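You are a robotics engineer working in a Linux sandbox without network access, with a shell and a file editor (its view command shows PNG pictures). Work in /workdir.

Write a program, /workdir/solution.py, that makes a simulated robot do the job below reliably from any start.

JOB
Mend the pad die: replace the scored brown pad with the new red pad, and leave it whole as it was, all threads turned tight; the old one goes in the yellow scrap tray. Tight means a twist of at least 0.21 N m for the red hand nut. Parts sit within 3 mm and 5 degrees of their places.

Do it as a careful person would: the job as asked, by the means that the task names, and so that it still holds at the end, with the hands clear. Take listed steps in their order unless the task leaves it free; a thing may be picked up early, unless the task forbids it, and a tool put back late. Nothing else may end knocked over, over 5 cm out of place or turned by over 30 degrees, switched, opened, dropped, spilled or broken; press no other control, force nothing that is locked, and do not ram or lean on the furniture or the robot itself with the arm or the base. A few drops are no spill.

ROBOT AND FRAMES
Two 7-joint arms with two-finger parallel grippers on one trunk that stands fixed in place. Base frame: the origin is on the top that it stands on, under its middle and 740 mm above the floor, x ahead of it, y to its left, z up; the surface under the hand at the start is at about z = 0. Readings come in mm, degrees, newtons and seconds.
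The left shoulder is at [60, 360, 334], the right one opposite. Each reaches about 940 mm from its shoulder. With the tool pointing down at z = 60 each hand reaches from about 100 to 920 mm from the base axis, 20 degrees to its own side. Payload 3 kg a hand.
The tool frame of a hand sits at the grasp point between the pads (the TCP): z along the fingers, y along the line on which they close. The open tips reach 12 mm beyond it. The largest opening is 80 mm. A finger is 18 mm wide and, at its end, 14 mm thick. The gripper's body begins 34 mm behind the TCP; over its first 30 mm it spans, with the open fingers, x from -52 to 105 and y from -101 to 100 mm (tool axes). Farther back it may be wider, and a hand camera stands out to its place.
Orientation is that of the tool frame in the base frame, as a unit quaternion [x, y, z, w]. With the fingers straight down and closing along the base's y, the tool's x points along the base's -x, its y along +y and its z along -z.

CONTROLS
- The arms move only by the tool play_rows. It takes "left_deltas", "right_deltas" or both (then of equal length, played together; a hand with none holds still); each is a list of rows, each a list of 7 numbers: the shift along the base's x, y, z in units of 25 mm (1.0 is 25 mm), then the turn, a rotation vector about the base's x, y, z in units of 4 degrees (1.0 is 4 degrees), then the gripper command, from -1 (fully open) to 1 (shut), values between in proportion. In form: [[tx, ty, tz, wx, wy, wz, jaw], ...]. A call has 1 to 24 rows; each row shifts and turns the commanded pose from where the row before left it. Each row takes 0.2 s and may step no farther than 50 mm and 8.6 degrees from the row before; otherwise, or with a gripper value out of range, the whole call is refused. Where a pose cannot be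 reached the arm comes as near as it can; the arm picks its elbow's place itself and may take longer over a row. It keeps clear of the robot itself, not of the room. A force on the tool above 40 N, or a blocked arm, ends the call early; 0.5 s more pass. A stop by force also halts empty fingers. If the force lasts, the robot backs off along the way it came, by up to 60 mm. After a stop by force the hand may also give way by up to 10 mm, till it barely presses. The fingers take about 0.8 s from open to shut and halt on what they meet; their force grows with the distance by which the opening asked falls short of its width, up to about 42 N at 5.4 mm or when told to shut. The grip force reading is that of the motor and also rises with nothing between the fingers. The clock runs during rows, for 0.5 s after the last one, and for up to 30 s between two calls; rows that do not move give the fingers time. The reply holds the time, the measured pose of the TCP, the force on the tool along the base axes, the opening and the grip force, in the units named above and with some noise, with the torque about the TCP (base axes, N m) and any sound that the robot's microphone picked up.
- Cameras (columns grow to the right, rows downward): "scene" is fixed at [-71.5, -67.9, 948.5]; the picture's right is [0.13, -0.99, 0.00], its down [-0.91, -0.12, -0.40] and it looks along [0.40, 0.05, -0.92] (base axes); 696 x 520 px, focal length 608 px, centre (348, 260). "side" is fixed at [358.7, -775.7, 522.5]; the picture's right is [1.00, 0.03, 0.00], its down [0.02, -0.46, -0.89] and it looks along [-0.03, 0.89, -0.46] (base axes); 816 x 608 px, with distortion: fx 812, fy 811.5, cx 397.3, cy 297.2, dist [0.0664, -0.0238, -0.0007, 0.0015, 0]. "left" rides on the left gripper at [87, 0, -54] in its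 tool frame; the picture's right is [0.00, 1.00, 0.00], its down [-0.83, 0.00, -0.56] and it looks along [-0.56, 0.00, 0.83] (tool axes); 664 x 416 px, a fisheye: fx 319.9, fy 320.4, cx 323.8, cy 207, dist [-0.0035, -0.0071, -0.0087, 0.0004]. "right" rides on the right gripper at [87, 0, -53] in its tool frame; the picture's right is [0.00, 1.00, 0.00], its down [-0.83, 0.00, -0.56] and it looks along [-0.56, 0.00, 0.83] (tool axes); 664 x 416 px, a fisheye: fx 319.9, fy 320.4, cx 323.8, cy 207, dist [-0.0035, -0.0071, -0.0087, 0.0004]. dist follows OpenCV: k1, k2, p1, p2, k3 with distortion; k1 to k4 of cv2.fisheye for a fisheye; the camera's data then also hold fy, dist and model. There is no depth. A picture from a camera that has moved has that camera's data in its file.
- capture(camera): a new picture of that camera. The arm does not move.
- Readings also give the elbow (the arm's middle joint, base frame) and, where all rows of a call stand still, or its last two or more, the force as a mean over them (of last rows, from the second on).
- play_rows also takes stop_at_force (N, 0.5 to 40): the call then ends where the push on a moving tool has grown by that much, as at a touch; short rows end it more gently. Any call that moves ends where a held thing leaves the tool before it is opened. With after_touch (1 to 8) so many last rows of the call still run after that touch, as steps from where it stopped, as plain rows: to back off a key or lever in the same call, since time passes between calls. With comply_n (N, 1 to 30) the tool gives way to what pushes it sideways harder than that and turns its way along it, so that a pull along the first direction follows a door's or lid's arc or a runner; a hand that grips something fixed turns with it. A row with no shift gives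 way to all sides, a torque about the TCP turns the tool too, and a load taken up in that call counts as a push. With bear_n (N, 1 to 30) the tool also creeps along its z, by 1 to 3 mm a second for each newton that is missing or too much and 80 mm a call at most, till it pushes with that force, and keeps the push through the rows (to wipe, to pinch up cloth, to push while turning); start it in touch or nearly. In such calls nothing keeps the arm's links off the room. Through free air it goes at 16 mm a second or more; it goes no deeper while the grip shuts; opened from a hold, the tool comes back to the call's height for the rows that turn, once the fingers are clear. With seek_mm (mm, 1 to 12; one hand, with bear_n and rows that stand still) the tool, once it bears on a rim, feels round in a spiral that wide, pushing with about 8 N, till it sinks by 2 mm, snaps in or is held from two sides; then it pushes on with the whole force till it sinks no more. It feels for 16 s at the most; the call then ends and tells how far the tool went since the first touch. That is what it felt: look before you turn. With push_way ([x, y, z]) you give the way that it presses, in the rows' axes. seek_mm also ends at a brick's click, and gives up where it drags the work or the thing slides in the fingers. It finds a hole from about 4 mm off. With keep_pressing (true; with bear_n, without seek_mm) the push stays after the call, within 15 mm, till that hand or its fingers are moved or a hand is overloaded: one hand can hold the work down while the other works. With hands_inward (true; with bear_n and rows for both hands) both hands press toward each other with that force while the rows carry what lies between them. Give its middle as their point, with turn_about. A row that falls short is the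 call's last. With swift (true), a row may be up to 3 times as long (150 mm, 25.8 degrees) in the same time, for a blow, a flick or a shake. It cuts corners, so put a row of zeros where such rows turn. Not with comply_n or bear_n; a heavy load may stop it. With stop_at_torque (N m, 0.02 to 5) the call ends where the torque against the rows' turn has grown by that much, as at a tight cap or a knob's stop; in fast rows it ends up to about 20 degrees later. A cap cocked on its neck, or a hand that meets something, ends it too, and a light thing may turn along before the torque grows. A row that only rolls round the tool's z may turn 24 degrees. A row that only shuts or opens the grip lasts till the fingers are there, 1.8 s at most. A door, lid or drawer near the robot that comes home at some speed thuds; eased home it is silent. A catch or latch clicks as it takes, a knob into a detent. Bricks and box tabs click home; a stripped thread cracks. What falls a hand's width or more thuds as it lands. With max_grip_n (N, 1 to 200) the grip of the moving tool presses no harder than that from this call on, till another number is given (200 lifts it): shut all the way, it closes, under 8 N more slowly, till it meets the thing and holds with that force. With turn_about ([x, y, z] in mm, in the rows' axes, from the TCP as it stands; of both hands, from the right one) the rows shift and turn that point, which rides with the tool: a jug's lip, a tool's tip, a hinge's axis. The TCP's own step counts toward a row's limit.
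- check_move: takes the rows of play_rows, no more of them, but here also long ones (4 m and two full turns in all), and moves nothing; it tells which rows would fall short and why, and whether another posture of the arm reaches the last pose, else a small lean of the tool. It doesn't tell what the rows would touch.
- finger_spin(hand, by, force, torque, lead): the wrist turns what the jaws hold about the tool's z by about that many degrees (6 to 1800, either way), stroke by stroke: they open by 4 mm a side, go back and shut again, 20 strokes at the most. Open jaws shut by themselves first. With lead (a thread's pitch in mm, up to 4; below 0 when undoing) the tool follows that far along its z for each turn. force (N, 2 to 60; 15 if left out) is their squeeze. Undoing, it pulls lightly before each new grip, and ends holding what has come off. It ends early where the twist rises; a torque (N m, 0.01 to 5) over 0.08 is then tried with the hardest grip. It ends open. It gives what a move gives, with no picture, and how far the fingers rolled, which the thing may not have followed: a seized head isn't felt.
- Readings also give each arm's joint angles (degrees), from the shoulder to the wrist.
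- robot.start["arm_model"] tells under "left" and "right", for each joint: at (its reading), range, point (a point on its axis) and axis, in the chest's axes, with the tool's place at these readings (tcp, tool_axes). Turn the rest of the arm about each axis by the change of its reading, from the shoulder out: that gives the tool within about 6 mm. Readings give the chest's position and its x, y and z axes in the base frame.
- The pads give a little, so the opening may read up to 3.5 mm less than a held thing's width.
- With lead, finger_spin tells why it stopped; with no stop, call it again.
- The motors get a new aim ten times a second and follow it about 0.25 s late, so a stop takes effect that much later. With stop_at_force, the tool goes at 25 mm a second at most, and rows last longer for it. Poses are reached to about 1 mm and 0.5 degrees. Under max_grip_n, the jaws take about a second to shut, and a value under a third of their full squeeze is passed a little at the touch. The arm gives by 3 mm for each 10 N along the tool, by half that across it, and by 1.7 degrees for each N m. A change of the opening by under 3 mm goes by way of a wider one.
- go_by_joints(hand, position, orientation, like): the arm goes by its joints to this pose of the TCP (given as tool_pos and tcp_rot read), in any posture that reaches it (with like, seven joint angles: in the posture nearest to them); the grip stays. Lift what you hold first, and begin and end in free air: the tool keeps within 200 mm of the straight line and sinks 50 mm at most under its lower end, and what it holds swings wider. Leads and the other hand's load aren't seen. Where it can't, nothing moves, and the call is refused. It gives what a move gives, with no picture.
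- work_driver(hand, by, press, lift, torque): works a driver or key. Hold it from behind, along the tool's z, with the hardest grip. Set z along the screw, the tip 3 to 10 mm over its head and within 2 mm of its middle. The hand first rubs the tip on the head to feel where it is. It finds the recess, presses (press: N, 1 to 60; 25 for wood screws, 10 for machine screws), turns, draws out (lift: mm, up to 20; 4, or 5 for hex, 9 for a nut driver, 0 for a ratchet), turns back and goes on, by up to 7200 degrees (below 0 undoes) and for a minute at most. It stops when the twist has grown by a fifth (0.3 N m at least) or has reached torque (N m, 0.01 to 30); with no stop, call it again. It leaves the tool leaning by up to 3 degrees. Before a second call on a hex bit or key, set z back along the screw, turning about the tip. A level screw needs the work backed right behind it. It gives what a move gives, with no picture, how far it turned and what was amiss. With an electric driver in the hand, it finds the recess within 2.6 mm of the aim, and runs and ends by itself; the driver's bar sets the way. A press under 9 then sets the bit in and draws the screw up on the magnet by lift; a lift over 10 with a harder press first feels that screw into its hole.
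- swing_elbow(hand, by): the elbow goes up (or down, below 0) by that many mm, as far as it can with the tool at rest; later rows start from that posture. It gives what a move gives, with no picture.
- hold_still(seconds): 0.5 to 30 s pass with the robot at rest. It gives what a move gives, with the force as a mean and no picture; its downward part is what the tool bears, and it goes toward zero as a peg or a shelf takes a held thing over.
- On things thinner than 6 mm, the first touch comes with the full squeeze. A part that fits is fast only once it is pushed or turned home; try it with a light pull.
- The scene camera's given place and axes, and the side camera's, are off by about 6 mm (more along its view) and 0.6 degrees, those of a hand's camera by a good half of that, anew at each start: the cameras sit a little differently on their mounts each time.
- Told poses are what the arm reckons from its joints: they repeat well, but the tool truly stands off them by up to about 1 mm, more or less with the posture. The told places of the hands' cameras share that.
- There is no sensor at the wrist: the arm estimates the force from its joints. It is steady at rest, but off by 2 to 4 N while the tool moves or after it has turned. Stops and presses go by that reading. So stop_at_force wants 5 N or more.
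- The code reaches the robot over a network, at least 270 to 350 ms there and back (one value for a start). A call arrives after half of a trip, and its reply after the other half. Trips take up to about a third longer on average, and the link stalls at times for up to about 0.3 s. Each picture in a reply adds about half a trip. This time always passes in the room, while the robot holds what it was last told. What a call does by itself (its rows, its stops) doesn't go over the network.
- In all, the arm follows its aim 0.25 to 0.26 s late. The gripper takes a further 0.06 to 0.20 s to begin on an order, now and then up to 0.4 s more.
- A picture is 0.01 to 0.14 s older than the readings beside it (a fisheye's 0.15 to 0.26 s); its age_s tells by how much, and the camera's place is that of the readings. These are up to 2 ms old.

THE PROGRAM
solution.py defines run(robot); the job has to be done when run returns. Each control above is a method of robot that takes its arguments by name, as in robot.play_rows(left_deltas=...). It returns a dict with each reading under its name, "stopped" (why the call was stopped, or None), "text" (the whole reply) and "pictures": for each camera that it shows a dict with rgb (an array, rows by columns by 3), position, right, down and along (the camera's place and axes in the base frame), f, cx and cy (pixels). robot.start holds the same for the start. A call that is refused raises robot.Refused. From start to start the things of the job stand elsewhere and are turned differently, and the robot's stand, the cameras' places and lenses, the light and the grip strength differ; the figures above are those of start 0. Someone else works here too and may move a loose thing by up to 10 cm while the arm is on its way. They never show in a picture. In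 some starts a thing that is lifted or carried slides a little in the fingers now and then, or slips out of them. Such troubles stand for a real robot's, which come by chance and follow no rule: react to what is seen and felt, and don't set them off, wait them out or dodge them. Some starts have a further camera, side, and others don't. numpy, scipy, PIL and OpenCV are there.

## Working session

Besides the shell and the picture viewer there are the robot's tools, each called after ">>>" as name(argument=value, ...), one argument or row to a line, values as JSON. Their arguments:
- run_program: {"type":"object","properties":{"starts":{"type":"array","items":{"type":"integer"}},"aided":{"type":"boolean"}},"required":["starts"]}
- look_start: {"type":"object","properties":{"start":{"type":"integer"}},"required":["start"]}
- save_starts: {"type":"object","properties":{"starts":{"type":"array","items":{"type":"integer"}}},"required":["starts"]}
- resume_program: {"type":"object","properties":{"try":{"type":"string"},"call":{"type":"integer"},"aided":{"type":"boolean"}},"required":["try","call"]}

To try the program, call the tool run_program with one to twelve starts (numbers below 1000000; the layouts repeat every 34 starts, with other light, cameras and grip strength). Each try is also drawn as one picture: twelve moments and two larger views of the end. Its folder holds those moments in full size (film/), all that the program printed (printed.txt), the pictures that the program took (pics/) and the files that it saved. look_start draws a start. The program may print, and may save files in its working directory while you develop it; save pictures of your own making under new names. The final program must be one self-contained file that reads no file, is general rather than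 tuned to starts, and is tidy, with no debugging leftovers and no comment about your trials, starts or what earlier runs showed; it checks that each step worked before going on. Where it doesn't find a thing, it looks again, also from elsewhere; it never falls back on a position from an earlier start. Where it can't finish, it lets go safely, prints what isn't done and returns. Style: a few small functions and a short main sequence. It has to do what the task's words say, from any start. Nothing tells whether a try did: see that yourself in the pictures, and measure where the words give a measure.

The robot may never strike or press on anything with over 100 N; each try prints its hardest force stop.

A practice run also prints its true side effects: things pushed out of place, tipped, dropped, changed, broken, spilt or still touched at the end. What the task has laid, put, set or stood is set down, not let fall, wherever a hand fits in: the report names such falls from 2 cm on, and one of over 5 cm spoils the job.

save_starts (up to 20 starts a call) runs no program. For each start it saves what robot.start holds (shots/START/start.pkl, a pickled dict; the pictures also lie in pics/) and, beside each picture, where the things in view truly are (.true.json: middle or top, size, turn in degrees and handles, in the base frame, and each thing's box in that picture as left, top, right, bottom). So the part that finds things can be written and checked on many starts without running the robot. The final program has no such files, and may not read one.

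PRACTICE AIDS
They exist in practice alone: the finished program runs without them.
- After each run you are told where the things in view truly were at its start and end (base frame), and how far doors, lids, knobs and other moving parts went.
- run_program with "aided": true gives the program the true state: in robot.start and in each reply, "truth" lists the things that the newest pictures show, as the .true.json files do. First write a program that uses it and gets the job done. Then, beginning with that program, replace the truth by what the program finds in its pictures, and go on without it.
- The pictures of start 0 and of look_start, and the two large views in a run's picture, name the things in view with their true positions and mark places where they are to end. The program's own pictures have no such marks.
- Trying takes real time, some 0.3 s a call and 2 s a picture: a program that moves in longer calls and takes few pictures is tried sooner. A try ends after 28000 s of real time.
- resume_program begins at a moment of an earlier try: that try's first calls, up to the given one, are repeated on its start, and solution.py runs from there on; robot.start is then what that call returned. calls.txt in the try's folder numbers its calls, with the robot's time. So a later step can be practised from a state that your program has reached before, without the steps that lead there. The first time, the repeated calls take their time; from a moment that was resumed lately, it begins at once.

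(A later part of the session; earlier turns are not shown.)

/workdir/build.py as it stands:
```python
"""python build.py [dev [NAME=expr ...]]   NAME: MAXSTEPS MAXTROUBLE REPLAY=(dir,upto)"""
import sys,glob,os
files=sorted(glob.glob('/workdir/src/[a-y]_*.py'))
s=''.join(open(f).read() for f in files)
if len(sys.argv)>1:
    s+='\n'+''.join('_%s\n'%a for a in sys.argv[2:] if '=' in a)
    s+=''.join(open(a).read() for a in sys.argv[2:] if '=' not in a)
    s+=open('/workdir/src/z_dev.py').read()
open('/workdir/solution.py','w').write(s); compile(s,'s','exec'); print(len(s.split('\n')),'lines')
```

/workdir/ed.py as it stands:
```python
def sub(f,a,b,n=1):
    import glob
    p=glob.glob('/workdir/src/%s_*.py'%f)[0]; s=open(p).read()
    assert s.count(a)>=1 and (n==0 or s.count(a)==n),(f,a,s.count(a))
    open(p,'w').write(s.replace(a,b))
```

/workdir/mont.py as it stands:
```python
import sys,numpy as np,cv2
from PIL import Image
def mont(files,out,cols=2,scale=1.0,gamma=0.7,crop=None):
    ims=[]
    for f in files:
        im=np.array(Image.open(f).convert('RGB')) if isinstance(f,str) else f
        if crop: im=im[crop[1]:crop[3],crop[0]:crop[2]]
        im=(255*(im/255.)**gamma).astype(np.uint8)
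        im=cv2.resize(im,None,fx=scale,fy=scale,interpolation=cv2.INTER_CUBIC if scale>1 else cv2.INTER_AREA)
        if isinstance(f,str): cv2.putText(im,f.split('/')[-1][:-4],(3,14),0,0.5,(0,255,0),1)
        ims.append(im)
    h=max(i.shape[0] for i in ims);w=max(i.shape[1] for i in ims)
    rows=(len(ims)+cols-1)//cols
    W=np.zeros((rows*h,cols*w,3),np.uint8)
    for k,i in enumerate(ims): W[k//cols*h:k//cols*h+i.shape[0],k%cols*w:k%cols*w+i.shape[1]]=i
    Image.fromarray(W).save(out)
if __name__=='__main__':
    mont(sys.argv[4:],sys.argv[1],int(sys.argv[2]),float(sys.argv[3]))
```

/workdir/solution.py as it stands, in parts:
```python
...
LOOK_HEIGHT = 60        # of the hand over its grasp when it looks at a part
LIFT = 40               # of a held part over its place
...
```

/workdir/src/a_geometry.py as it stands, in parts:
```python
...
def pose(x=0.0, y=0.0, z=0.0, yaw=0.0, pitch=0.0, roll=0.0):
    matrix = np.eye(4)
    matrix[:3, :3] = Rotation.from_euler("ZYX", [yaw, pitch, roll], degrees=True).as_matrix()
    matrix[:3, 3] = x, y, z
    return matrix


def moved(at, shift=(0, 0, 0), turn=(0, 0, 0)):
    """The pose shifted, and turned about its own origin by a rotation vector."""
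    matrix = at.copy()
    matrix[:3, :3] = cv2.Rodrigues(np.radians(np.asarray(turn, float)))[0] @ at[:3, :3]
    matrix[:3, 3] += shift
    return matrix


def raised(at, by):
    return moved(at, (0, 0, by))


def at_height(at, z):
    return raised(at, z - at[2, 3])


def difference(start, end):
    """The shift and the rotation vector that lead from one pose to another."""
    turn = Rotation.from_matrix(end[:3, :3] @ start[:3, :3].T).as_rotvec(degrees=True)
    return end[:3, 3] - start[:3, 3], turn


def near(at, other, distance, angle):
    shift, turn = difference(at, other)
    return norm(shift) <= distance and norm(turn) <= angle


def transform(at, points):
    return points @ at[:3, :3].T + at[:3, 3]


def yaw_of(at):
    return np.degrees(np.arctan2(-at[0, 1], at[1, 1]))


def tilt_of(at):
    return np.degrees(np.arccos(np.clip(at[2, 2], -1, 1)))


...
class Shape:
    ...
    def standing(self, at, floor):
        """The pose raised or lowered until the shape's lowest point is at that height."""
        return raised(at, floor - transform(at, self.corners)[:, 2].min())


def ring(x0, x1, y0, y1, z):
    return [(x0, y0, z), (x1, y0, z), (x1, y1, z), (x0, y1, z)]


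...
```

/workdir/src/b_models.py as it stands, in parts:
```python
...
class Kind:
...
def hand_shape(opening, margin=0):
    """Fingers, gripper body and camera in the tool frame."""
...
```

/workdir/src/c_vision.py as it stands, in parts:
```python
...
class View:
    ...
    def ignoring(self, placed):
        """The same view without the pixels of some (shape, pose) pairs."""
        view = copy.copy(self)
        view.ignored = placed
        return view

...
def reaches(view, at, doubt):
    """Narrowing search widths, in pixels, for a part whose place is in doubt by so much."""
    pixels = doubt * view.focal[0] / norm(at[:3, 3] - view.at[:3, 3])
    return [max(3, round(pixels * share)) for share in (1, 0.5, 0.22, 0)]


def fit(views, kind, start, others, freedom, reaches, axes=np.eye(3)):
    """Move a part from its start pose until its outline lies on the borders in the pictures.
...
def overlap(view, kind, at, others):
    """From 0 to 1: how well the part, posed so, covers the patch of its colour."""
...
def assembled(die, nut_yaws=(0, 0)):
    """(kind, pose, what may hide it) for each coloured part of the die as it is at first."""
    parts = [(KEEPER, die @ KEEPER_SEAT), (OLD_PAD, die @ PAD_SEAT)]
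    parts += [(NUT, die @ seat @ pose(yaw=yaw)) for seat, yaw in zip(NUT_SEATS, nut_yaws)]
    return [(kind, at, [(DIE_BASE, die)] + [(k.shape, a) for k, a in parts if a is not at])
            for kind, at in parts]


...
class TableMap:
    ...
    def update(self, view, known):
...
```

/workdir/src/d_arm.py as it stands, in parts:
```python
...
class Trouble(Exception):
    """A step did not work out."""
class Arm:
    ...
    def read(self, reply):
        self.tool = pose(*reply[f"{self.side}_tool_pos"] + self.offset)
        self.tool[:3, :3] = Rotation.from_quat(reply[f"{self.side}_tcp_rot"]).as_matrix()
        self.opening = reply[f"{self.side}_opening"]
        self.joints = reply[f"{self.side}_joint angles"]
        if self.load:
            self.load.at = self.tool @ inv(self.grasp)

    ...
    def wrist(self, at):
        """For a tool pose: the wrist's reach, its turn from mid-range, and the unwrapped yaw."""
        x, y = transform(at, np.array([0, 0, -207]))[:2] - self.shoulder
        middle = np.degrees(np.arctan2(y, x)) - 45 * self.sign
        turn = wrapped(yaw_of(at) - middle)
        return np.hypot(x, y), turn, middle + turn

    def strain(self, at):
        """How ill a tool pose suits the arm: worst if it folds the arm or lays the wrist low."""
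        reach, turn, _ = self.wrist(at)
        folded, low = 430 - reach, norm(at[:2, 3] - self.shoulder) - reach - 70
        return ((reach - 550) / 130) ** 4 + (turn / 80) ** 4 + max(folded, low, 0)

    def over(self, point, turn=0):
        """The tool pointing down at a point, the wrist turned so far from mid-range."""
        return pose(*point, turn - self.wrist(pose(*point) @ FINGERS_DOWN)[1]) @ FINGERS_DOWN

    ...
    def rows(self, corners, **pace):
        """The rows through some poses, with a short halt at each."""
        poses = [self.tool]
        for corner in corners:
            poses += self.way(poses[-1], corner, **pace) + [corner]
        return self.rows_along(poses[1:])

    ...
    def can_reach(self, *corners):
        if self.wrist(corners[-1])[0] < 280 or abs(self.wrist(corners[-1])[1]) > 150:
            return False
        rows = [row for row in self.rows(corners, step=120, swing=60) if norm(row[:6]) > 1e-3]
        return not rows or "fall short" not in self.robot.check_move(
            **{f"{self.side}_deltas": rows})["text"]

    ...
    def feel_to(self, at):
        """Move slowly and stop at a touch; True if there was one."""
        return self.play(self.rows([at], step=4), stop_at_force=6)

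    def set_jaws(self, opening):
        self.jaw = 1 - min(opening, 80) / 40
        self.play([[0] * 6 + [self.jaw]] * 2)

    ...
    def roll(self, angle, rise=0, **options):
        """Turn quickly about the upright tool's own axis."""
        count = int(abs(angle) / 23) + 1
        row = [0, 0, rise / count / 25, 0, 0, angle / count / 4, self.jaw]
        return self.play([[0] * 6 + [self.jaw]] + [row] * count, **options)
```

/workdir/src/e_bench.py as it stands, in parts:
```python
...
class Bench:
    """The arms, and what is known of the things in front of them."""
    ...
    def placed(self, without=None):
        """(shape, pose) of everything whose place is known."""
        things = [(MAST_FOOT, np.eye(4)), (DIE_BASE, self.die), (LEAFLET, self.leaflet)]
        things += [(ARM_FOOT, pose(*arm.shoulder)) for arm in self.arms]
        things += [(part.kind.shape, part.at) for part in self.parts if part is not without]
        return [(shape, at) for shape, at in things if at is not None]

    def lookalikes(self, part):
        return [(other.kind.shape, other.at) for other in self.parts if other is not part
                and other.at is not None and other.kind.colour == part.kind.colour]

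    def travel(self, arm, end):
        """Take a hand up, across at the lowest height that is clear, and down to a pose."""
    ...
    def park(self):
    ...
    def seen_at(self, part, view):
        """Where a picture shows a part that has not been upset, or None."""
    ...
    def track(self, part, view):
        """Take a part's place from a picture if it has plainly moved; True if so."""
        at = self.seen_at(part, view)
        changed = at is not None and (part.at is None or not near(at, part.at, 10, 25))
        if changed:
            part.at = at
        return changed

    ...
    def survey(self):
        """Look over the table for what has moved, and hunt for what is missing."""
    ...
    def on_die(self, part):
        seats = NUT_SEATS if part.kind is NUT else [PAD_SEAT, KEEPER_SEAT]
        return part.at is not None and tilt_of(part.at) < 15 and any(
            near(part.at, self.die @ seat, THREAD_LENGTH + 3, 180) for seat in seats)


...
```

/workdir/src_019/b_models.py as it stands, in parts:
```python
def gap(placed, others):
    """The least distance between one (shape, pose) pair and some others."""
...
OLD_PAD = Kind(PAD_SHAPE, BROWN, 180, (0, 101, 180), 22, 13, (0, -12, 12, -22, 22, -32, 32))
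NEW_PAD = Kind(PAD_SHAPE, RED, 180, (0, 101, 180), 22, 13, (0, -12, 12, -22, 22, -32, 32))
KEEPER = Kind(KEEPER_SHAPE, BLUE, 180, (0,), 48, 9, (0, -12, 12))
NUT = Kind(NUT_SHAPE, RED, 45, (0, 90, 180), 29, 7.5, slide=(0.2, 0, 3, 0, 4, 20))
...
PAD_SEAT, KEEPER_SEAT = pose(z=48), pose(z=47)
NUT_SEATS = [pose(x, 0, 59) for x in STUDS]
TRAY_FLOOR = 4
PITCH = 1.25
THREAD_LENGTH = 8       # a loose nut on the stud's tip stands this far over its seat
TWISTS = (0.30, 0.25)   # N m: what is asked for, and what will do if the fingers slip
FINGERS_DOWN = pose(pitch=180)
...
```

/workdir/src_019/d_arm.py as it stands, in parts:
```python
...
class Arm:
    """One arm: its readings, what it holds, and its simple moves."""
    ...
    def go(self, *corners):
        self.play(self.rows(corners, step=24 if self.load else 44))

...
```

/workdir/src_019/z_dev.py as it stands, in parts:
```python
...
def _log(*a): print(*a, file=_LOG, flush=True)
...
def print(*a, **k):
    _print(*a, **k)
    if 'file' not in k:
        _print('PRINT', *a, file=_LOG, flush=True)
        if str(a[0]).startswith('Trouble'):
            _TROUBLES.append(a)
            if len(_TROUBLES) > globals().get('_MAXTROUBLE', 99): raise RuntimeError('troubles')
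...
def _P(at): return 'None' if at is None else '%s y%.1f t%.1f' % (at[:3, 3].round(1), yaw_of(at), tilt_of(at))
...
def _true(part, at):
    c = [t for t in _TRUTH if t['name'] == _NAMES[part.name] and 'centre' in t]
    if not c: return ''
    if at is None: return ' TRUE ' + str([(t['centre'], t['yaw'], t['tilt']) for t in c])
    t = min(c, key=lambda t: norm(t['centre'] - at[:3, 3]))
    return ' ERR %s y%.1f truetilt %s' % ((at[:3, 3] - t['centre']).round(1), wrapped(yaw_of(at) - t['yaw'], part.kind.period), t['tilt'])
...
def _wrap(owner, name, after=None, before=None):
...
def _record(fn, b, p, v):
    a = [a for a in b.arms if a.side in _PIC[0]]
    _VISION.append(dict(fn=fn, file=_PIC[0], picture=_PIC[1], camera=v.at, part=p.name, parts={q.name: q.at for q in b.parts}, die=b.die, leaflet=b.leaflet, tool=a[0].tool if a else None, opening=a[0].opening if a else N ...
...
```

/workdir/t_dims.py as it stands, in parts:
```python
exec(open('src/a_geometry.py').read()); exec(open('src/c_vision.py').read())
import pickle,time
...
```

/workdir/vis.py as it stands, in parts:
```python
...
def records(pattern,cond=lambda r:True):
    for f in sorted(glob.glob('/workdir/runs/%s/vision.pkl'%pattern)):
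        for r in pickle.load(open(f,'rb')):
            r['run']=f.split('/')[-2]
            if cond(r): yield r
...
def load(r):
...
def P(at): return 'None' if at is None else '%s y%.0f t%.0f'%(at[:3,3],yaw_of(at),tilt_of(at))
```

```bash
cd /workdir && cat > src/f_handling.py <<'E'


# ---------------------------------------------------------------- planning a grasp

MOST_LEAN = 62          # of the tool from straight down
FINGERTIPS = np.array(ring(-9, 9, -1, 1, 12))

# The tool's pose in the part's frame before and after the fingers close, and the widths then.
Hold = collections.namedtuple("Hold", "cost approach span grasp width")
Plan = collections.namedtuple("Plan", "arm hold opening goal release")

# Room round the hand, beside the fingers, and the height that unknown things are taken to have.
Clearance = collections.namedtuple("Clearance", "cost margin extras unknown_height")
CLEARANCES = [Clearance(0, 8, (20, 14), 90), Clearance(8, 2, (20, 14, 10), 62),
              Clearance(40, 0.5, (20, 14, 10, 6), 0)]


def holds(bench, part, awkward=False):
    """Ways to take a part. Awkward ones lean far, or come askew so that closing turns the part."""
    kind, found, others = part.kind, [], bench.placed(part)
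    leans = (0, -15, 15, -30, 30, -45, 45) if awkward else (0,)
    skews = (0, -30, 30, -45, 45) if awkward and kind.shape is NEW_PAD.shape else (0,)
    for (grip, width), turn, shift, lean in itertools.product(
            kind.grips, range(0, 360, kind.period), kind.shifts, leans):
        tool = part.at @ pose(yaw=turn) @ grip @ pose(shift, pitch=lean) @ FINGERS_DOWN
        slant = np.degrees(np.arcsin(np.clip(tool[2, 1], -1, 1)))
        if abs(slant) > 40 or tilt_of(tool @ FINGERS_DOWN) > MOST_LEAN:
            continue
        tool = raised(tool, max(1.5 - transform(tool, FINGERTIPS)[:, 2].min(), 0))
        level = moved(tool, turn=-slant * pose(yaw=yaw_of(tool))[:3, 0])
        for skew in skews:
            approach, askew = moved(level, turn=(0, 0, skew)), np.radians(max(abs(skew), abs(slant)))
            if not skew or gap((kind.shape, approach @ inv(tool) @ part.at), others) > 0:
                cost = (shift / 10) ** 2 + (lean / 8) ** 2 + abs(skew) + abs(slant)
                span = round(width / np.cos(askew) + 22 * np.tan(askew))
                found.append(Hold(cost, inv(part.at) @ approach, span, inv(part.at) @ tool, width))
    return found


def alike(kind, at, cost=0):
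    """(cost, pose) for a goal, and for the goals turned from it that look the same."""
    return [(cost * (turn > 0), at @ pose(yaw=turn)) for turn in range(0, 360, kind.period)]


def free_spots(bench, part, lie=UPRIGHT):
    """(cost, pose) for places on the bare table where a part can wait, and be taken up again."""
    shape, (grip, width), others = part.kind.shape, part.kind.grips[0], bench.placed(part)
    if part.kind is NUT and bench.on_die(bench.keeper):
        others += [(KEEPER.shape, at) for _, at in free_spots(bench, bench.keeper)[:1]]
    spots, wanted = [], 55 if lie is UPRIGHT else 130
    for x, y, turn in itertools.product(range(130, 521, 30), range(-300, 391, 30), range(0, part.kind.period, 45)):
        at = shape.standing(pose(x, y, yaw=yaw_of(bench.die) + turn), 0)
        room = bench.table.room(transform(at, shape.points))
        if room > 12 and all(norm((x, y) - arm.shoulder) > 225 for arm in bench.arms):
            room = min(room, gap((shape, at), others))
            cost = (norm((x, y) - part.at[:2, 3]) / 50 + max(x - bench.die[0, 3], 0) / 25
                    + (max(wanted - room, 0) / 15) ** 2 + bool(turn)
                    + min(arm.strain(arm.over((x, y, 0))) for arm in bench.arms))
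            spots += [(cost, at @ pose(yaw=yaw)) for yaw in range(0, 360, part.kind.period) if room > 12]
    roomy = ((cost, shape.standing(at @ lie, 0))
             for clearance in CLEARANCES[:2] for cost, at in sorted(spots, key=first)
             if finger_opening(bench, part, at @ grip @ FINGERS_DOWN, width, clearance))
    return list(itertools.islice(roomy, 64))


def finger_opening(bench, part, tool, span, clearance):
    """How wide to open round a part at this tool pose; None if the hand doesn't fit there."""
    if transform(tool, hand_shape(span).corners)[:, 2].min() > 0:
        for extra in clearance.extras:
            opening = min(span + extra, 80)
            hand = hand_shape(opening, clearance.margin)
            points = transform(tool, hand.points)
            if (bench.table.room(points[points[:, 2] < clearance.unknown_height]) > 0
                    and gap((hand, tool), bench.placed(part)) > 0):
                return opening
    return None


def choose(bench, part, arms, ways, goals):
    """The easiest plan for taking a part to one of the goals that is clear and in reach, or None."""
    options, openings, in_reach = [], {}, {}
    for arm, hold in itertools.product(arms, ways):
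        cost = hold.cost + arm.strain(part.at @ hold.approach)
        for goal_cost, goal in goals:
            if tilt_of(goal @ hold.grasp @ FINGERS_DOWN) < MOST_LEAN:
                total = cost + goal_cost + arm.strain(goal @ hold.grasp)
                options += [(total + clearance.cost, clearance, arm, hold, goal) for clearance in CLEARANCES]

    def opening_at(tool, span, clearance):
        key = tool.tobytes(), clearance
        if key not in openings:
            openings[key] = finger_opening(bench, part, tool, span, clearance)
        return openings[key]

    def reachable(arm, tool):
        key = arm, tool.tobytes()
        if key not in in_reach:
            in_reach[key] = arm.can_reach(raised(tool, LOOK_HEIGHT), tool)
        return in_reach[key]

    for _, clearance, arm, hold, goal in sorted(options, key=first):
        start, end = part.at @ hold.approach, goal @ hold.grasp
        opening = arm.opening if arm.load else opening_at(start, hold.span, clearance)
        release = opening and opening_at(end, hold.width, clearance)
        if release and (arm.load or reachable(arm, start)) and reachable(arm, end):
            return Plan(arm, hold, opening, goal, release)
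    return None


# ---------------------------------------------------------------- picking up and setting down

def look_at(bench, part, view):
    part.at = bench.seen_at(part, view)
    if part.at is None:
        raise Trouble(f"the {part.name} is not where it was")


def reach_for(bench, part, goals, awkward=False):
    """Bring open fingers round a part, following it if it has moved; gives the plan, if there is one."""
    arms = bench.arms
    for _ in range(5):
        plan = choose(bench, part, arms, holds(bench, part, awkward), goals())
        if not plan and arms is bench.arms:
            return None
        if not plan:
            bench.park()
            arms = bench.arms
            continue
        arm, planned = plan.arm, part.at
        arms, arm.jaw = [arm], 1 - plan.opening / 40
        bench.travel(arm, raised(planned @ plan.hold.approach, LOOK_HEIGHT))
        look_at(bench, part, arm.view())
        if near(part.at, planned, 4, 25 if part.kind is NUT else 4):
            touched = arm.feel_to(part.at @ plan.hold.approach)
            seen = bench.seen_at(part, arm.view())
            if not touched and seen is not None and near(seen, part.at, 3 if part.kind is NUT else 8, 25):
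                return plan
            arm.go(raised(arm.tool, LOOK_HEIGHT))
    raise Trouble(f"the fingers did not get round the {part.name}")


def check_hold(bench, arm, view):
    """See how the held part sits in the fingers now."""
    part, view = arm.load, view.ignoring(bench.lookalikes(arm.load))
    slide = part.kind.slide if tilt_of(arm.grasp @ FINGERS_DOWN) < 10 else Kind.slide
    part.at = fit([view], part.kind, part.at, bench.placed(part), slide, (24, 12, 6, 3, 3), arm.tool[:3, :3])
    arm.grasp = inv(part.at) @ arm.tool


def take(bench, part, plan):
    """Close the fingers that stand round a part, and lift it."""
    arm = plan.arm
    if part.kind is NUT and bench.on_die(part):
        unscrew(bench, arm, part)
    arm.set_jaws(0)
    if abs(arm.opening - plan.hold.width) > 4:
        arm.release(plan.opening)
        raise Trouble(f"the fingers did not close rightly on the {part.name}")
    arm.load, arm.grasp, low = part, plan.hold.grasp, arm.tool
    if arm.play(arm.rows([raised(low, LIFT)], step=5), stop_at_force=20):
        arm.feel_to(low)
        arm.release(plan.opening)
        raise Trouble(f"the {part.name} sticks")
    check_hold(bench, arm, arm.view())
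    return arm


def make_handier(bench, part):
    """Move a part that lies awkwardly to a free spot, as nearly upright as one grasp allows."""
    for lie in part.kind.stages:
        goals = functools.partial(free_spots, bench, part, lie)
        plan = reach_for(bench, part, goals, awkward=True)
        if plan:
            arm = take(bench, part, plan)
            arm.release(lower(bench, arm, goals).release)
            part.at = None
            return bench.survey()
    raise Trouble(f"no hand has a clear way with the {part.name}")


def pick_up(bench, part, goals):
    """Take a part so that it can go to one of the goals; gives the arm that holds it."""
    for _ in range(5):
        plan = reach_for(bench, part, goals)
        if plan:
            return take(bench, part, plan)
        make_handier(bench, part)
    raise Trouble(f"the {part.name} does not come to lie handily")


def lower(bench, arm, goals):
    """Carry the held part to one of its goals and lower it until it rests there; gives the plan."""
    part = arm.load
    for _ in range(4):
        plan = choose(bench, part, [arm], [Hold(0, arm.grasp, 0, arm.grasp, round(arm.opening))], goals())
        if not plan:
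            raise Trouble(f"there is no clear way to set the {part.name} down")
        bench.travel(arm, raised(plan.goal @ arm.grasp, LIFT))
        view = arm.view()
        check_hold(bench, arm, view)
        if part is bench.old_pad and bench.track(bench.tray, view):
            continue
        arm.go(raised(plan.goal @ arm.grasp, LIFT - 8))
        arm.feel_to(raised(plan.goal @ arm.grasp, -1.5))
        if part.at[2, 3] - plan.goal[2, 3] > 6 and part.kind is not NUT:
            arm.play([[0] * 6 + [arm.jaw]] * 2, bear_n=8, seek_mm=4, push_way=[0, 0, -1])
        if abs(part.at[2, 3] - plan.goal[2, 3]) < 6:
            part.at = plan.goal
            return plan
        arm.go(at_height(arm.tool, (plan.goal @ arm.grasp)[2, 3] + LIFT))
    raise Trouble(f"the {part.name} does not go down into its place")


def check_seated(bench, part, view):
    """See that a part on the die sits where it is taken to be."""
    view, others = view.ignoring(bench.lookalikes(part)), bench.placed(part)
    freedom = (0.1, 0.1, 4, 2, 2, 30) if part.kind is NUT else (0.3, 0.3, 4, 2, 2, 1)
    at = fit([view], part.kind, part.at, others, freedom, reaches(view, part.at, 7))
    if overlap(view, part.kind, at, others) < 0.7 or not near(at, part.at, 3, 180) or tilt_of(at) > 5:
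        raise Trouble(f"the {part.name} is not in its seat")


def transfer(bench, part, goals):
    """Move a part to one of the goals, and see that it has stayed there."""
    arm = pick_up(bench, part, goals)
    arm.release(lower(bench, arm, goals).release)
    check = check_seated if bench.on_die(part) else look_at
    check(bench, part, arm.view())


# ---------------------------------------------------------------- the nuts

STROKE = 180
STROKE_RISE = PITCH * STROKE / 360
NUT_GRIP_HEIGHT, NUT_OPENING = NUT.grips[0][0][2, 3], 40


def seat_under(bench, nut):
    return min((bench.die @ seat for seat in NUT_SEATS), key=lambda at: norm(difference(at, nut.at)[0]))


def regrip(arm, seat, height, turn):
    """Open the fingers and turn them round a nut that stands so high over its seat."""
    tool = arm.over(seat[:3, 3] + (0, 0, height + NUT_GRIP_HEIGHT), turn)
    arm.jaw = 1 - NUT_OPENING / 40
    if tilt_of(arm.tool @ FINGERS_DOWN) < 2:
        arm.roll(turn - arm.wrist(arm.tool)[1])
    if not near(arm.tool, tool, 0.8, 0.7):
        arm.go(tool)
    arm.jaw = 1


def thread_holds(arm):
    """Pull lightly at the gripped nut; if it holds, the hand is eased back."""
    before = arm.tool[2, 3]
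    arm.play([[0, 0, 1.5 / 25, 0, 0, 0, 1]] * 2 + [[0] * 6 + [1]])
    held = arm.tool[2, 3] - before < 2
    if held:
        arm.play([[0, 0, -3 / 25, 0, 0, 0, 1]])
    return held


def unscrew(bench, arm, nut):
    """Turn a nut up its stud until it comes free in the fingers."""
    seat = seat_under(bench, nut)
    height = np.clip(nut.at[2, 3] - seat[2, 3], 0, THREAD_LENGTH)
    for _ in range(24):
        regrip(arm, seat, height, -STROKE / 2)
        arm.roll(STROKE, STROKE_RISE)
        height = min(height + STROKE_RISE, THREAD_LENGTH)
        nut.at = raised(seat, height)
        if height == THREAD_LENGTH and not thread_holds(arm):
            return
    raise Trouble(f"the {nut.name} does not come off")


def screw_down(bench, arm, nut):
    """Start the held nut on its stud and run it down to just over its seat."""
    seat, height = seat_under(bench, nut), THREAD_LENGTH
    if tilt_of(arm.grasp @ FINGERS_DOWN) > 4 or norm(arm.grasp[:2, 3]) > 1.5:
        raise Trouble(f"the {nut.name} sits askew in the fingers")
    arm.go(arm.over(seat[:3, 3] + (0, 0, height + arm.grasp[2, 3]), STROKE / 2))
    for stroke in range(11):
        if stroke:
            regrip(arm, seat, height, STROKE / 2)
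        arm.roll(-STROKE, -STROKE_RISE)
        height -= STROKE_RISE
        if not stroke and not thread_holds(arm):
            raise Trouble(f"the {nut.name} has not caught the thread")
        nut.at, arm.load = raised(seat, height), None


def tighten(bench, arm, nut):
    seat = seat_under(bench, nut)
    for twist in (TWISTS[0],) * 2 + (TWISTS[1],) * 2:
        regrip(arm, seat, 0, STROKE / 2)
        reply = arm.robot.finger_spin(hand=arm.side, by=360, force=25, torque=twist, lead=PITCH)
        arm.read(reply)
        if "torque asked for" in (reply["stopped"] or ""):
            nut.at = seat
            arm.release(arm.opening)
            return check_seated(bench, nut, arm.view())
    raise Trouble(f"the {nut.name} does not get tight")
E
cat > src/g_job.py <<'E'


# ---------------------------------------------------------------- the job

def set_aside(bench, part):
    bench.survey()
    transfer(bench, part, lambda: free_spots(bench, part))


def in_tray(bench, part):
    corners = transform(inv(bench.tray.at) @ part.at, part.kind.shape.corners)
    return np.all(abs(corners) < (76, 51, 33))


def scrap(bench, pad):
    def goals():
        return [(0, pad.kind.shape.standing(bench.tray.at @ pose(yaw=yaw) @ lie, TRAY_FLOOR))
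                for lie in pad.kind.lies[:3] for yaw in (0, 180)]

    bench.survey()
    if not in_tray(bench, pad):
        transfer(bench, pad, goals)
    if not in_tray(bench, pad):
        raise Trouble(f"the {pad.name} is not in the tray")


def install(bench, part, seat):
    bench.survey()
    transfer(bench, part, lambda: alike(part.kind, bench.die @ seat, 20 * (part.kind is KEEPER)))


def fasten(bench, nut, seat):
    def goals():
        return alike(NUT, raised(bench.die @ seat, THREAD_LENGTH))

    bench.survey()
    arm = pick_up(bench, nut, goals)
    lower(bench, arm, goals)
    screw_down(bench, arm, nut)
    tighten(bench, arm, nut)


def free_hands(bench):
    """Set down whatever is held, on a free spot or else right below, and open the fingers."""
    for arm in bench.arms:
        if arm.load:
            try:
                lower(bench, arm, functools.partial(free_spots, bench, arm.load))
            except (Trouble, bench.robot.Refused):
                if arm.load:
                    arm.feel_to(arm.load.kind.shape.standing(arm.load.at, -1) @ arm.grasp)
                    arm.load.at = None
        if arm.jaw == 1:
            arm.release(arm.opening + 12)


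def succeeds(bench, step, *things):
    for _ in range(6):
        try:
            free_hands(bench)
            step(bench, *things)
            return True
        except (Trouble, bench.robot.Refused) as trouble:
            print(f"Trouble: {trouble}.")
    return False


def run(robot):
    bench = Bench(robot)
    steps = [("find the die", find_die),
             ("find the tray and the red pad", find_loose_things),
             *[(f"take off the {nut.name}", set_aside, nut) for nut in bench.nuts],
             ("take off the keeper plate", set_aside, bench.keeper),
             ("lay the brown pad in the tray", scrap, bench.old_pad),
             ("put in the red pad", install, bench.new_pad, PAD_SEAT),
             ("put on the keeper plate", install, bench.keeper, KEEPER_SEAT),
             *[(f"screw the {nut.name} tight", fasten, nut, seat)
               for nut, seat in zip(bench.nuts, NUT_SEATS)],
             ("see that the brown pad is still in the tray", scrap, bench.old_pad)]
    while steps and succeeds(bench, *steps[0][1:]):
        steps.pop(0)
    succeeds(bench, Bench.park)
    print("Not done: " + "; ".join(step[0] for step in steps) if steps else "The die is mended.")
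E
python - <<'E'
from ed import sub
sub('z',"""'None' if r is None else '%s %s grasp %s goal %s' % (p.name, r[0].side, _P(r[1] @ FINGERS_DOWN), _P(r[-1])))""","""'None' if r is None else '%s %s approach %s o%d goal %s' % (p.name, r.arm.side, _P(r.hold.approach @ FINGERS_DOWN), r.opening, _P(r.goal)))""")
sub('z',"""_wrap(None, 'succeeds',""","""def _seated(b, p, v):
    _record('seated', b, p, v); v = v.ignoring(b.lookalikes(p))
    at = fit([v], p.kind, p.at, b.placed(p), (0.1, 0.1, 4, 2, 2, 30) if p.kind is NUT else (0.3, 0.3, 4, 2, 2, 1), reaches(v, p.at, 7))
    _log('      seated', p.name, _P(at), 'ov %.2f' % overlap(v, p.kind, at, b.placed(p)), _true(p, at))
_wrap(None, 'check_seated', None, _seated)
_HUNT = []
_wrap(Bench, 'hunt', lambda r, b, p: '%s %s%s' % (p.name, _P(r), _true(p, r)), lambda b, p: _HUNT.__setitem__(slice(None), [b, p]))
_wrap(Bench, 'close_views', lambda r, *a: len(r), lambda *a: _HUNT.append(1))
_wrap(None, 'search_fallen', lambda r, *a: (_HUNT.pop(), _VISION.append(dict(fn='fallen', part=_HUNT[1].name, tool=None, count=len(a[0]), rough=a[2])), '%.2f %s' % (r[0], _P(r[1])) + _true(_HUNT[1], r[1]))[-1])
_view = Arm.view
def _view2(a):
    v = _view(a)
    if len(_HUNT) == 3: _record('close', *_HUNT[:2], v)
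    return v
Arm.view = _view2
_travel = Bench.travel; _DROPPED = []; _STEP = []
def _travel2(b, arm, end):
    rng = np.random.default_rng(int(abs(b.die[0, 3]) * 1e6) % 100000 + len(_CALLS)) if b.die is not None else None
    if not arm.load or _STEP[0] in _DROPPED or rng.random() > globals().get('_DROP', 0): return _travel(b, arm, end)
    play = arm.play
    def play2(rows, **k):
        del arm.play; _DROPPED.append(_STEP[0]); n = rng.integers(0, max(len(rows) - 3, 1)); part = arm.load
        _log('!!!!! DROP', part.name, n, len(rows)); jaw = 1 - min(arm.opening + 25, 80) / 40
        arm.load = None; play(rows[:n] + [r[:6] + [jaw] for r in rows[n:n + 4]]); part.at = None
        raise Trouble('dropped ' + part.name)
    arm.play = play2
    return _travel(b, arm, end)
Bench.travel = _travel2
_wrap(None, 'succeeds', None, lambda b, s, *t: _STEP.__setitem__(slice(None), [_STEPS[0]]))
_wrap(None, 'succeeds',""")
sub('z',"""        if str(a[0]).startswith('Trouble'):""","""        if str(a[0]).startswith('Trouble') and 'dropped' not in a[0]:""")
E
cat > t_plan.py <<'E'
"""offline planner on recorded overviews: python t_plan.py run-pattern"""
exec(open('vis.py').read())
Arm.can_reach=lambda s,*c: s.wrist(c[-1])[0]>280 and abs(s.wrist(c[-1])[1])<150
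for pat in sys.argv[1:]:
  for d in sorted(glob.glob('runs/'+pat)):
    r=next(records(d.split('/')[-1],lambda r:r['tool'] is None and r['parts']['red pad'] is not None),None)
    if r is None: continue
    b,p,v,t=load(r); b.table.update(v,b.placed())
    for p,(_,at,_) in zip(b.parts,assembled(b.die)): p.at=at
    t0=time.time(); out=d.split('start')[-1]
    fs=lambda p: (lambda: free_spots(b,p))
    for p,g in [(b.nuts[0],fs(b.nuts[0])),(b.nuts[1],fs(b.nuts[1])),(b.keeper,fs(b.keeper)),(b.old_pad,lambda:alike(OLD_PAD,OLD_PAD.shape.standing(b.tray.at,4))),(b.new_pad,lambda:alike(NEW_PAD,b.die@PAD_SEAT)),(b.keeper,lambda:alike(KEEPER,b.die@KEEPER_SEAT,20))]+[(n,lambda s=s:alike(NUT,b.die@s)) for n,s in zip(b.nuts,NUT_SEATS)]:
        c=choose(b,p,b.arms,holds(b,p),g()); tag=''
        if not c:
            c=choose(b,p,b.arms,holds(b,p,True),free_spots(b,p))
            if c: tag='VIA[%s]'%P(c.hold.approach@FINGERS_DOWN); p.at=c.goal; c=choose(b,p,b.arms,holds(b,p),g())
        if not c: out+=' FAIL '+p.name; break
        g=c.hold.grasp
        out+=' %s%s%d'%(tag,c.arm.side[0],c.arm.strain(p.at@g)+c.arm.strain(c.goal@g))+('s%.0f'%g[0,3] if abs(g[0,3])>1 else ''); p.at=c.goal
        if p.at[2,3]<10: out+='(%d,%d)'%tuple(p.at[:2,3]-b.die[:2,3])
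    print(out,'%.0fs'%(time.time()-t0))
E
python t_plan.py '019*[0-4]' & python t_plan.py '019*[5-9]'; wait
```

```text
Traceback (most recent call last):
  File "/workdir/t_plan.py", line 13, in <module>
    c=choose(b,p,b.arms,holds(b,p),g()); tag=''
                                   ~^^
  File "/workdir/t_plan.py", line 11, in <lambda>
    fs=lambda p: (lambda: free_spots(b,p))
                          ~~~~~~~~~~^^^^^
  File "/workdir/src/f_handling.py", line 49, in free_spots
    others += [(KEEPER.shape, at) for _, at in free_spots(bench, bench.keeper)[:1]]
                                               ~~~~~~~~~~^^^^^^^^^^^^^^^^^^^^^
  File "/workdir/src/f_handling.py", line 55, in free_spots
    room = min(room, gap((shape, at), others))
                     ^^^
NameError: name 'gap' is not defined. Did you mean: 'map'?
Traceback (most recent call last):
  File "/workdir/t_plan.py", line 13, in <module>
    c=choose(b,p,b.arms,holds(b,p),g()); tag=''
                                   ~^^
  File "/workdir/t_plan.py", line 11, in <lambda>
    fs=lambda p: (lambda: free_spots(b,p))
                          ~~~~~~~~~~^^^^^
  File "/workdir/src/f_handling.py", line 49, in free_spots
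    others += [(KEEPER.shape, at) for _, at in free_spots(bench, bench.keeper)[:1]]
                                               ~~~~~~~~~~^^^^^^^^^^^^^^^^^^^^^
  File "/workdir/src/f_handling.py", line 55, in free_spots
    room = min(room, gap((shape, at), others))
                     ^^^
NameError: name 'gap' is not defined. Did you mean: 'map'?
```

```bash
cd /workdir && python - <<'E'
s=open('src_019/b_models.py').read()
h=s[:s.index('\n\n# ------')]
print(h); open('src/a_geometry.py','a').write(h)
E
tail -25 src/a_geometry.py | head -12; head -12 src/c_vision.py; python t_plan.py '019*[0-4]' & python t_plan.py '019*[5-9]'; wait
```

```text
def gap(placed, others):
    """The least distance between one (shape, pose) pair and some others."""
    shape, at = placed
    points, least = transform(at, shape.points), np.inf
    for other, other_at in others:
        distance = other.distance(other_at, points).min()
        if 0 < distance < 50:
            distance = max(min(distance, shape.distance(at, transform(other_at, other.points)).min()), 0)
        least = min(least, distance)
    return least


def ring(x0, x1, y0, y1, z):
    return [(x0, y0, z), (x1, y0, z), (x1, y1, z), (x0, y1, z)]


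def box(x0, x1, y0, y1, z0, z1):
    return Solid(ring(x0, x1, y0, y1, z0), ring(x0, x1, y0, y1, z1))


def cylinder(radius, z0, z1, at=np.eye(4), sides=16):
    angles = np.arange(sides) * 2 * np.pi / sides
    rim = radius * np.c_[np.cos(angles), np.sin(angles), np.zeros(sides)]


# ---------------------------------------------------------------- pictures

LYING = (20, 20, 0, 0, 0, 30)       # how a part on a level surface can be off
ANYHOW = (10, 10, 10, 20, 20, 30)   # how a part that has fallen can be off


class View:
    """One white-balanced picture, its camera, and the shapes known to be in the way."""

    def __init__(self, picture, at=None, screens=()):
43 l0(-14,-200) r0(-194,129) l0(-224,-110) r1 l0 l0 l0 r0 11s
44 l0(54,-180) r2(24,359) l2(24,-240) r47s-32 l0 l2 l0 r2 14s
50 l0(-14,-240) r0(-224,29) r0(-134,29) r4 l9s-32 r0 l0 r0 10s
52 l0(-85,-180) r0(-145,59) r0(-175,0) r1 VIA[[12.  0. 13.] y150 t15]l43s-32 r0 l0 r0 14s
60 l0(-75,-209) r0(-105,150) l0(-135,-29) r1s-12 l0 l0 l0 r0 9s
35 l0(24,-209) r0(24,300) l2(84,-239) r47s-32 VIA[[12.  0. 13.] y-30 t15]l0 l2 l0 r0 18s
38 l0(-44,-209) r0(-104,150) l0(-134,-29) r1s-12 VIA[[-12.   0.  13.] y-150 t30]l0 l0 l0 r0 17s
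45 l0(-15,-189) r0(-135,80) l0(-135,-129) r1 r1 l0 l0 r0 9s
46 l0(-14,-200) r0(-104,159) l0(-134,-80) r0 l0s-12 l0 l0 r0 9s
48 l0(4,-259) r0(-115,160) l0(-145,-79) r0s-12 l0 l0 l0 r0 10s
65 r0(-144,59) r1(5,179) r0(185,-240) r4s12 l43s-32 r0 r0 r1 9s
66 l0(-15,-189) r0(-75,140) r0(-195,110) r0s-22 l0 r0 l0 r0 7s
```

```bash
cd /workdir && cat > t1.py <<'E'
exec(open('vis.py').read())
r=next(records('019_start60',lambda r:r['tool'] is None and r['parts']['red pad'] is not None))
b,p,v,t=load(r); b.table.update(v,b.placed())
for p in b.nuts+[b.keeper]: p.at=None
p=b.old_pad; g=OLD_PAD.shape.standing(b.tray.at,4)
for h in holds(b,p)[:10]:
    print(round(h.cost,1),P(h.grasp@FINGERS_DOWN),[round(b.arms[1].strain(a@h.grasp),1) for a in (p.at,g,g@pose(yaw=180))],[finger_opening(b,p,a@h.grasp,22,CLEARANCES[0]) for a in (p.at,g,g@pose(yaw=180))], b.arms[1].wrist(p.at@h.grasp)[0])
E
python t1.py
```

```text
0.0 [ 0. -0. 13.] y-0 t0 [np.float64(35.7), np.float64(0.0), np.float64(18.2)] [42, 42, 42] 420.6355205744736
1.4 [-12.  -0.  13.] y-0 t0 [np.float64(26.2), np.float64(0.0), np.float64(18.0)] [42, 42, 42] 429.2748746928507
1.4 [12.  0. 13.] y-0 t0 [np.float64(44.3), np.float64(0.1), np.float64(18.4)] [42, 42, 42] 412.16448694101996
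4.8 [-22.  -0.  13.] y-0 t0 [np.float64(24.8), np.float64(0.0), np.float64(17.9)] [42, 42, 42] 436.5957116569434
4.8 [22.  0. 13.] y-0 t0 [np.float64(51.0), np.float64(0.1), np.float64(18.7)] [42, 42, 42] 405.2414920768652
10.2 [-32.   0.  13.] y-0 t0 [np.float64(24.2), np.float64(0.0), np.float64(17.7)] [42, 42, 42] 444.02107250884285
10.2 [32. -0. 13.] y-0 t0 [np.float64(57.5), np.float64(0.2), np.float64(18.9)] [42, 42, 42] 398.4492056787336
0.0 [ 0. -0. 13.] y180 t0 [np.float64(10.3), np.float64(18.2), np.float64(0.0)] [42, 42, 42] 420.63552057447356
1.4 [12.  0. 13.] y180 t0 [np.float64(19.1), np.float64(18.0), np.float64(0.0)] [42, 42, 42] 412.16448694101996
1.4 [-12.  -0.  13.] y180 t0 [np.float64(1.5), np.float64(18.4), np.float64(0.1)] [42, 42, 42] 429.27487469285063
```

```bash
cd /workdir && python - <<'E'
from ed import sub
sub('d','''        """How ill a tool pose suits the arm: worst if it folds the arm or lays the wrist low."""
        reach, turn, _ = self.wrist(at)
        folded, low = 430 - reach, norm(at[:2, 3] - self.shoulder) - reach - 70
        return ((reach - 550) / 130) ** 4 + (turn / 80) ** 4 + max(folded, low, 0)
''','''        """How ill a tool pose suits the arm: worst if the elbow swings out or the wrist lies low."""
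        reach, turn, yaw = self.wrist(at)
        outward, low = self.sign * (yaw - turn) + 75, norm(at[:2, 3] - self.shoulder) - reach - 70
        return ((reach - 550) / 130) ** 4 + (turn / 80) ** 4 + max(outward, low, 0)
''')
E
python t_plan.py '019*[0-4]' & python t_plan.py '019*[5-9]'; wait; python build.py dev MAXTROUBLE=4 DROP=0.35
```

```text
43 l0(-14,-200) r0(-194,129) l0(-224,-110) r1 l0 l0 l0 r0 10s
44 l0(54,-180) r2(24,359) r5(-125,149) r4 l0 r5 l0 r2 13s
50 l0(-14,-240) r0(-224,29) r0(-134,29) r4 l2 r0 l0 r0 10s
52 l0(-85,-180) r0(-145,59) l4(4,-270) r1 VIA[[22.  0. 13.] y180 t15]l4 l4 l0 r0 15s
60 l0(-75,-209) r0(-105,150) l0(-135,-29) r1 l0 l0 l0 r0 10s
35 l0(24,-209) r0(24,300) r5(-125,150) r5 VIA[[12. -0. 13.] y150 t15]l0 r5 l0 r0 16s
38 l0(-44,-209) r0(-104,150) l0(-134,-29) r1 VIA[[-12.   0.  13.] y-150 t30]l0 l0 l0 r0 17s
45 l0(-15,-189) r0(-135,80) l0(-135,-129) r1 r1 l0 l0 r0 9s
46 l0(-14,-200) r0(-104,159) l0(-134,-80) r0 l0s-12 l0 l0 r0 10s
48 l0(4,-259) r0(-115,160) l0(-145,-79) r0 l0 l0 l0 r0 11s
65 r0(-144,59) r1(5,179) l4(-174,-210) r1 l4 l4 r0 r1 10s
66 l0(-15,-189) r0(-75,140) r0(-195,110) r1 l0 r0 l0 r0 8s
1405 lines
```

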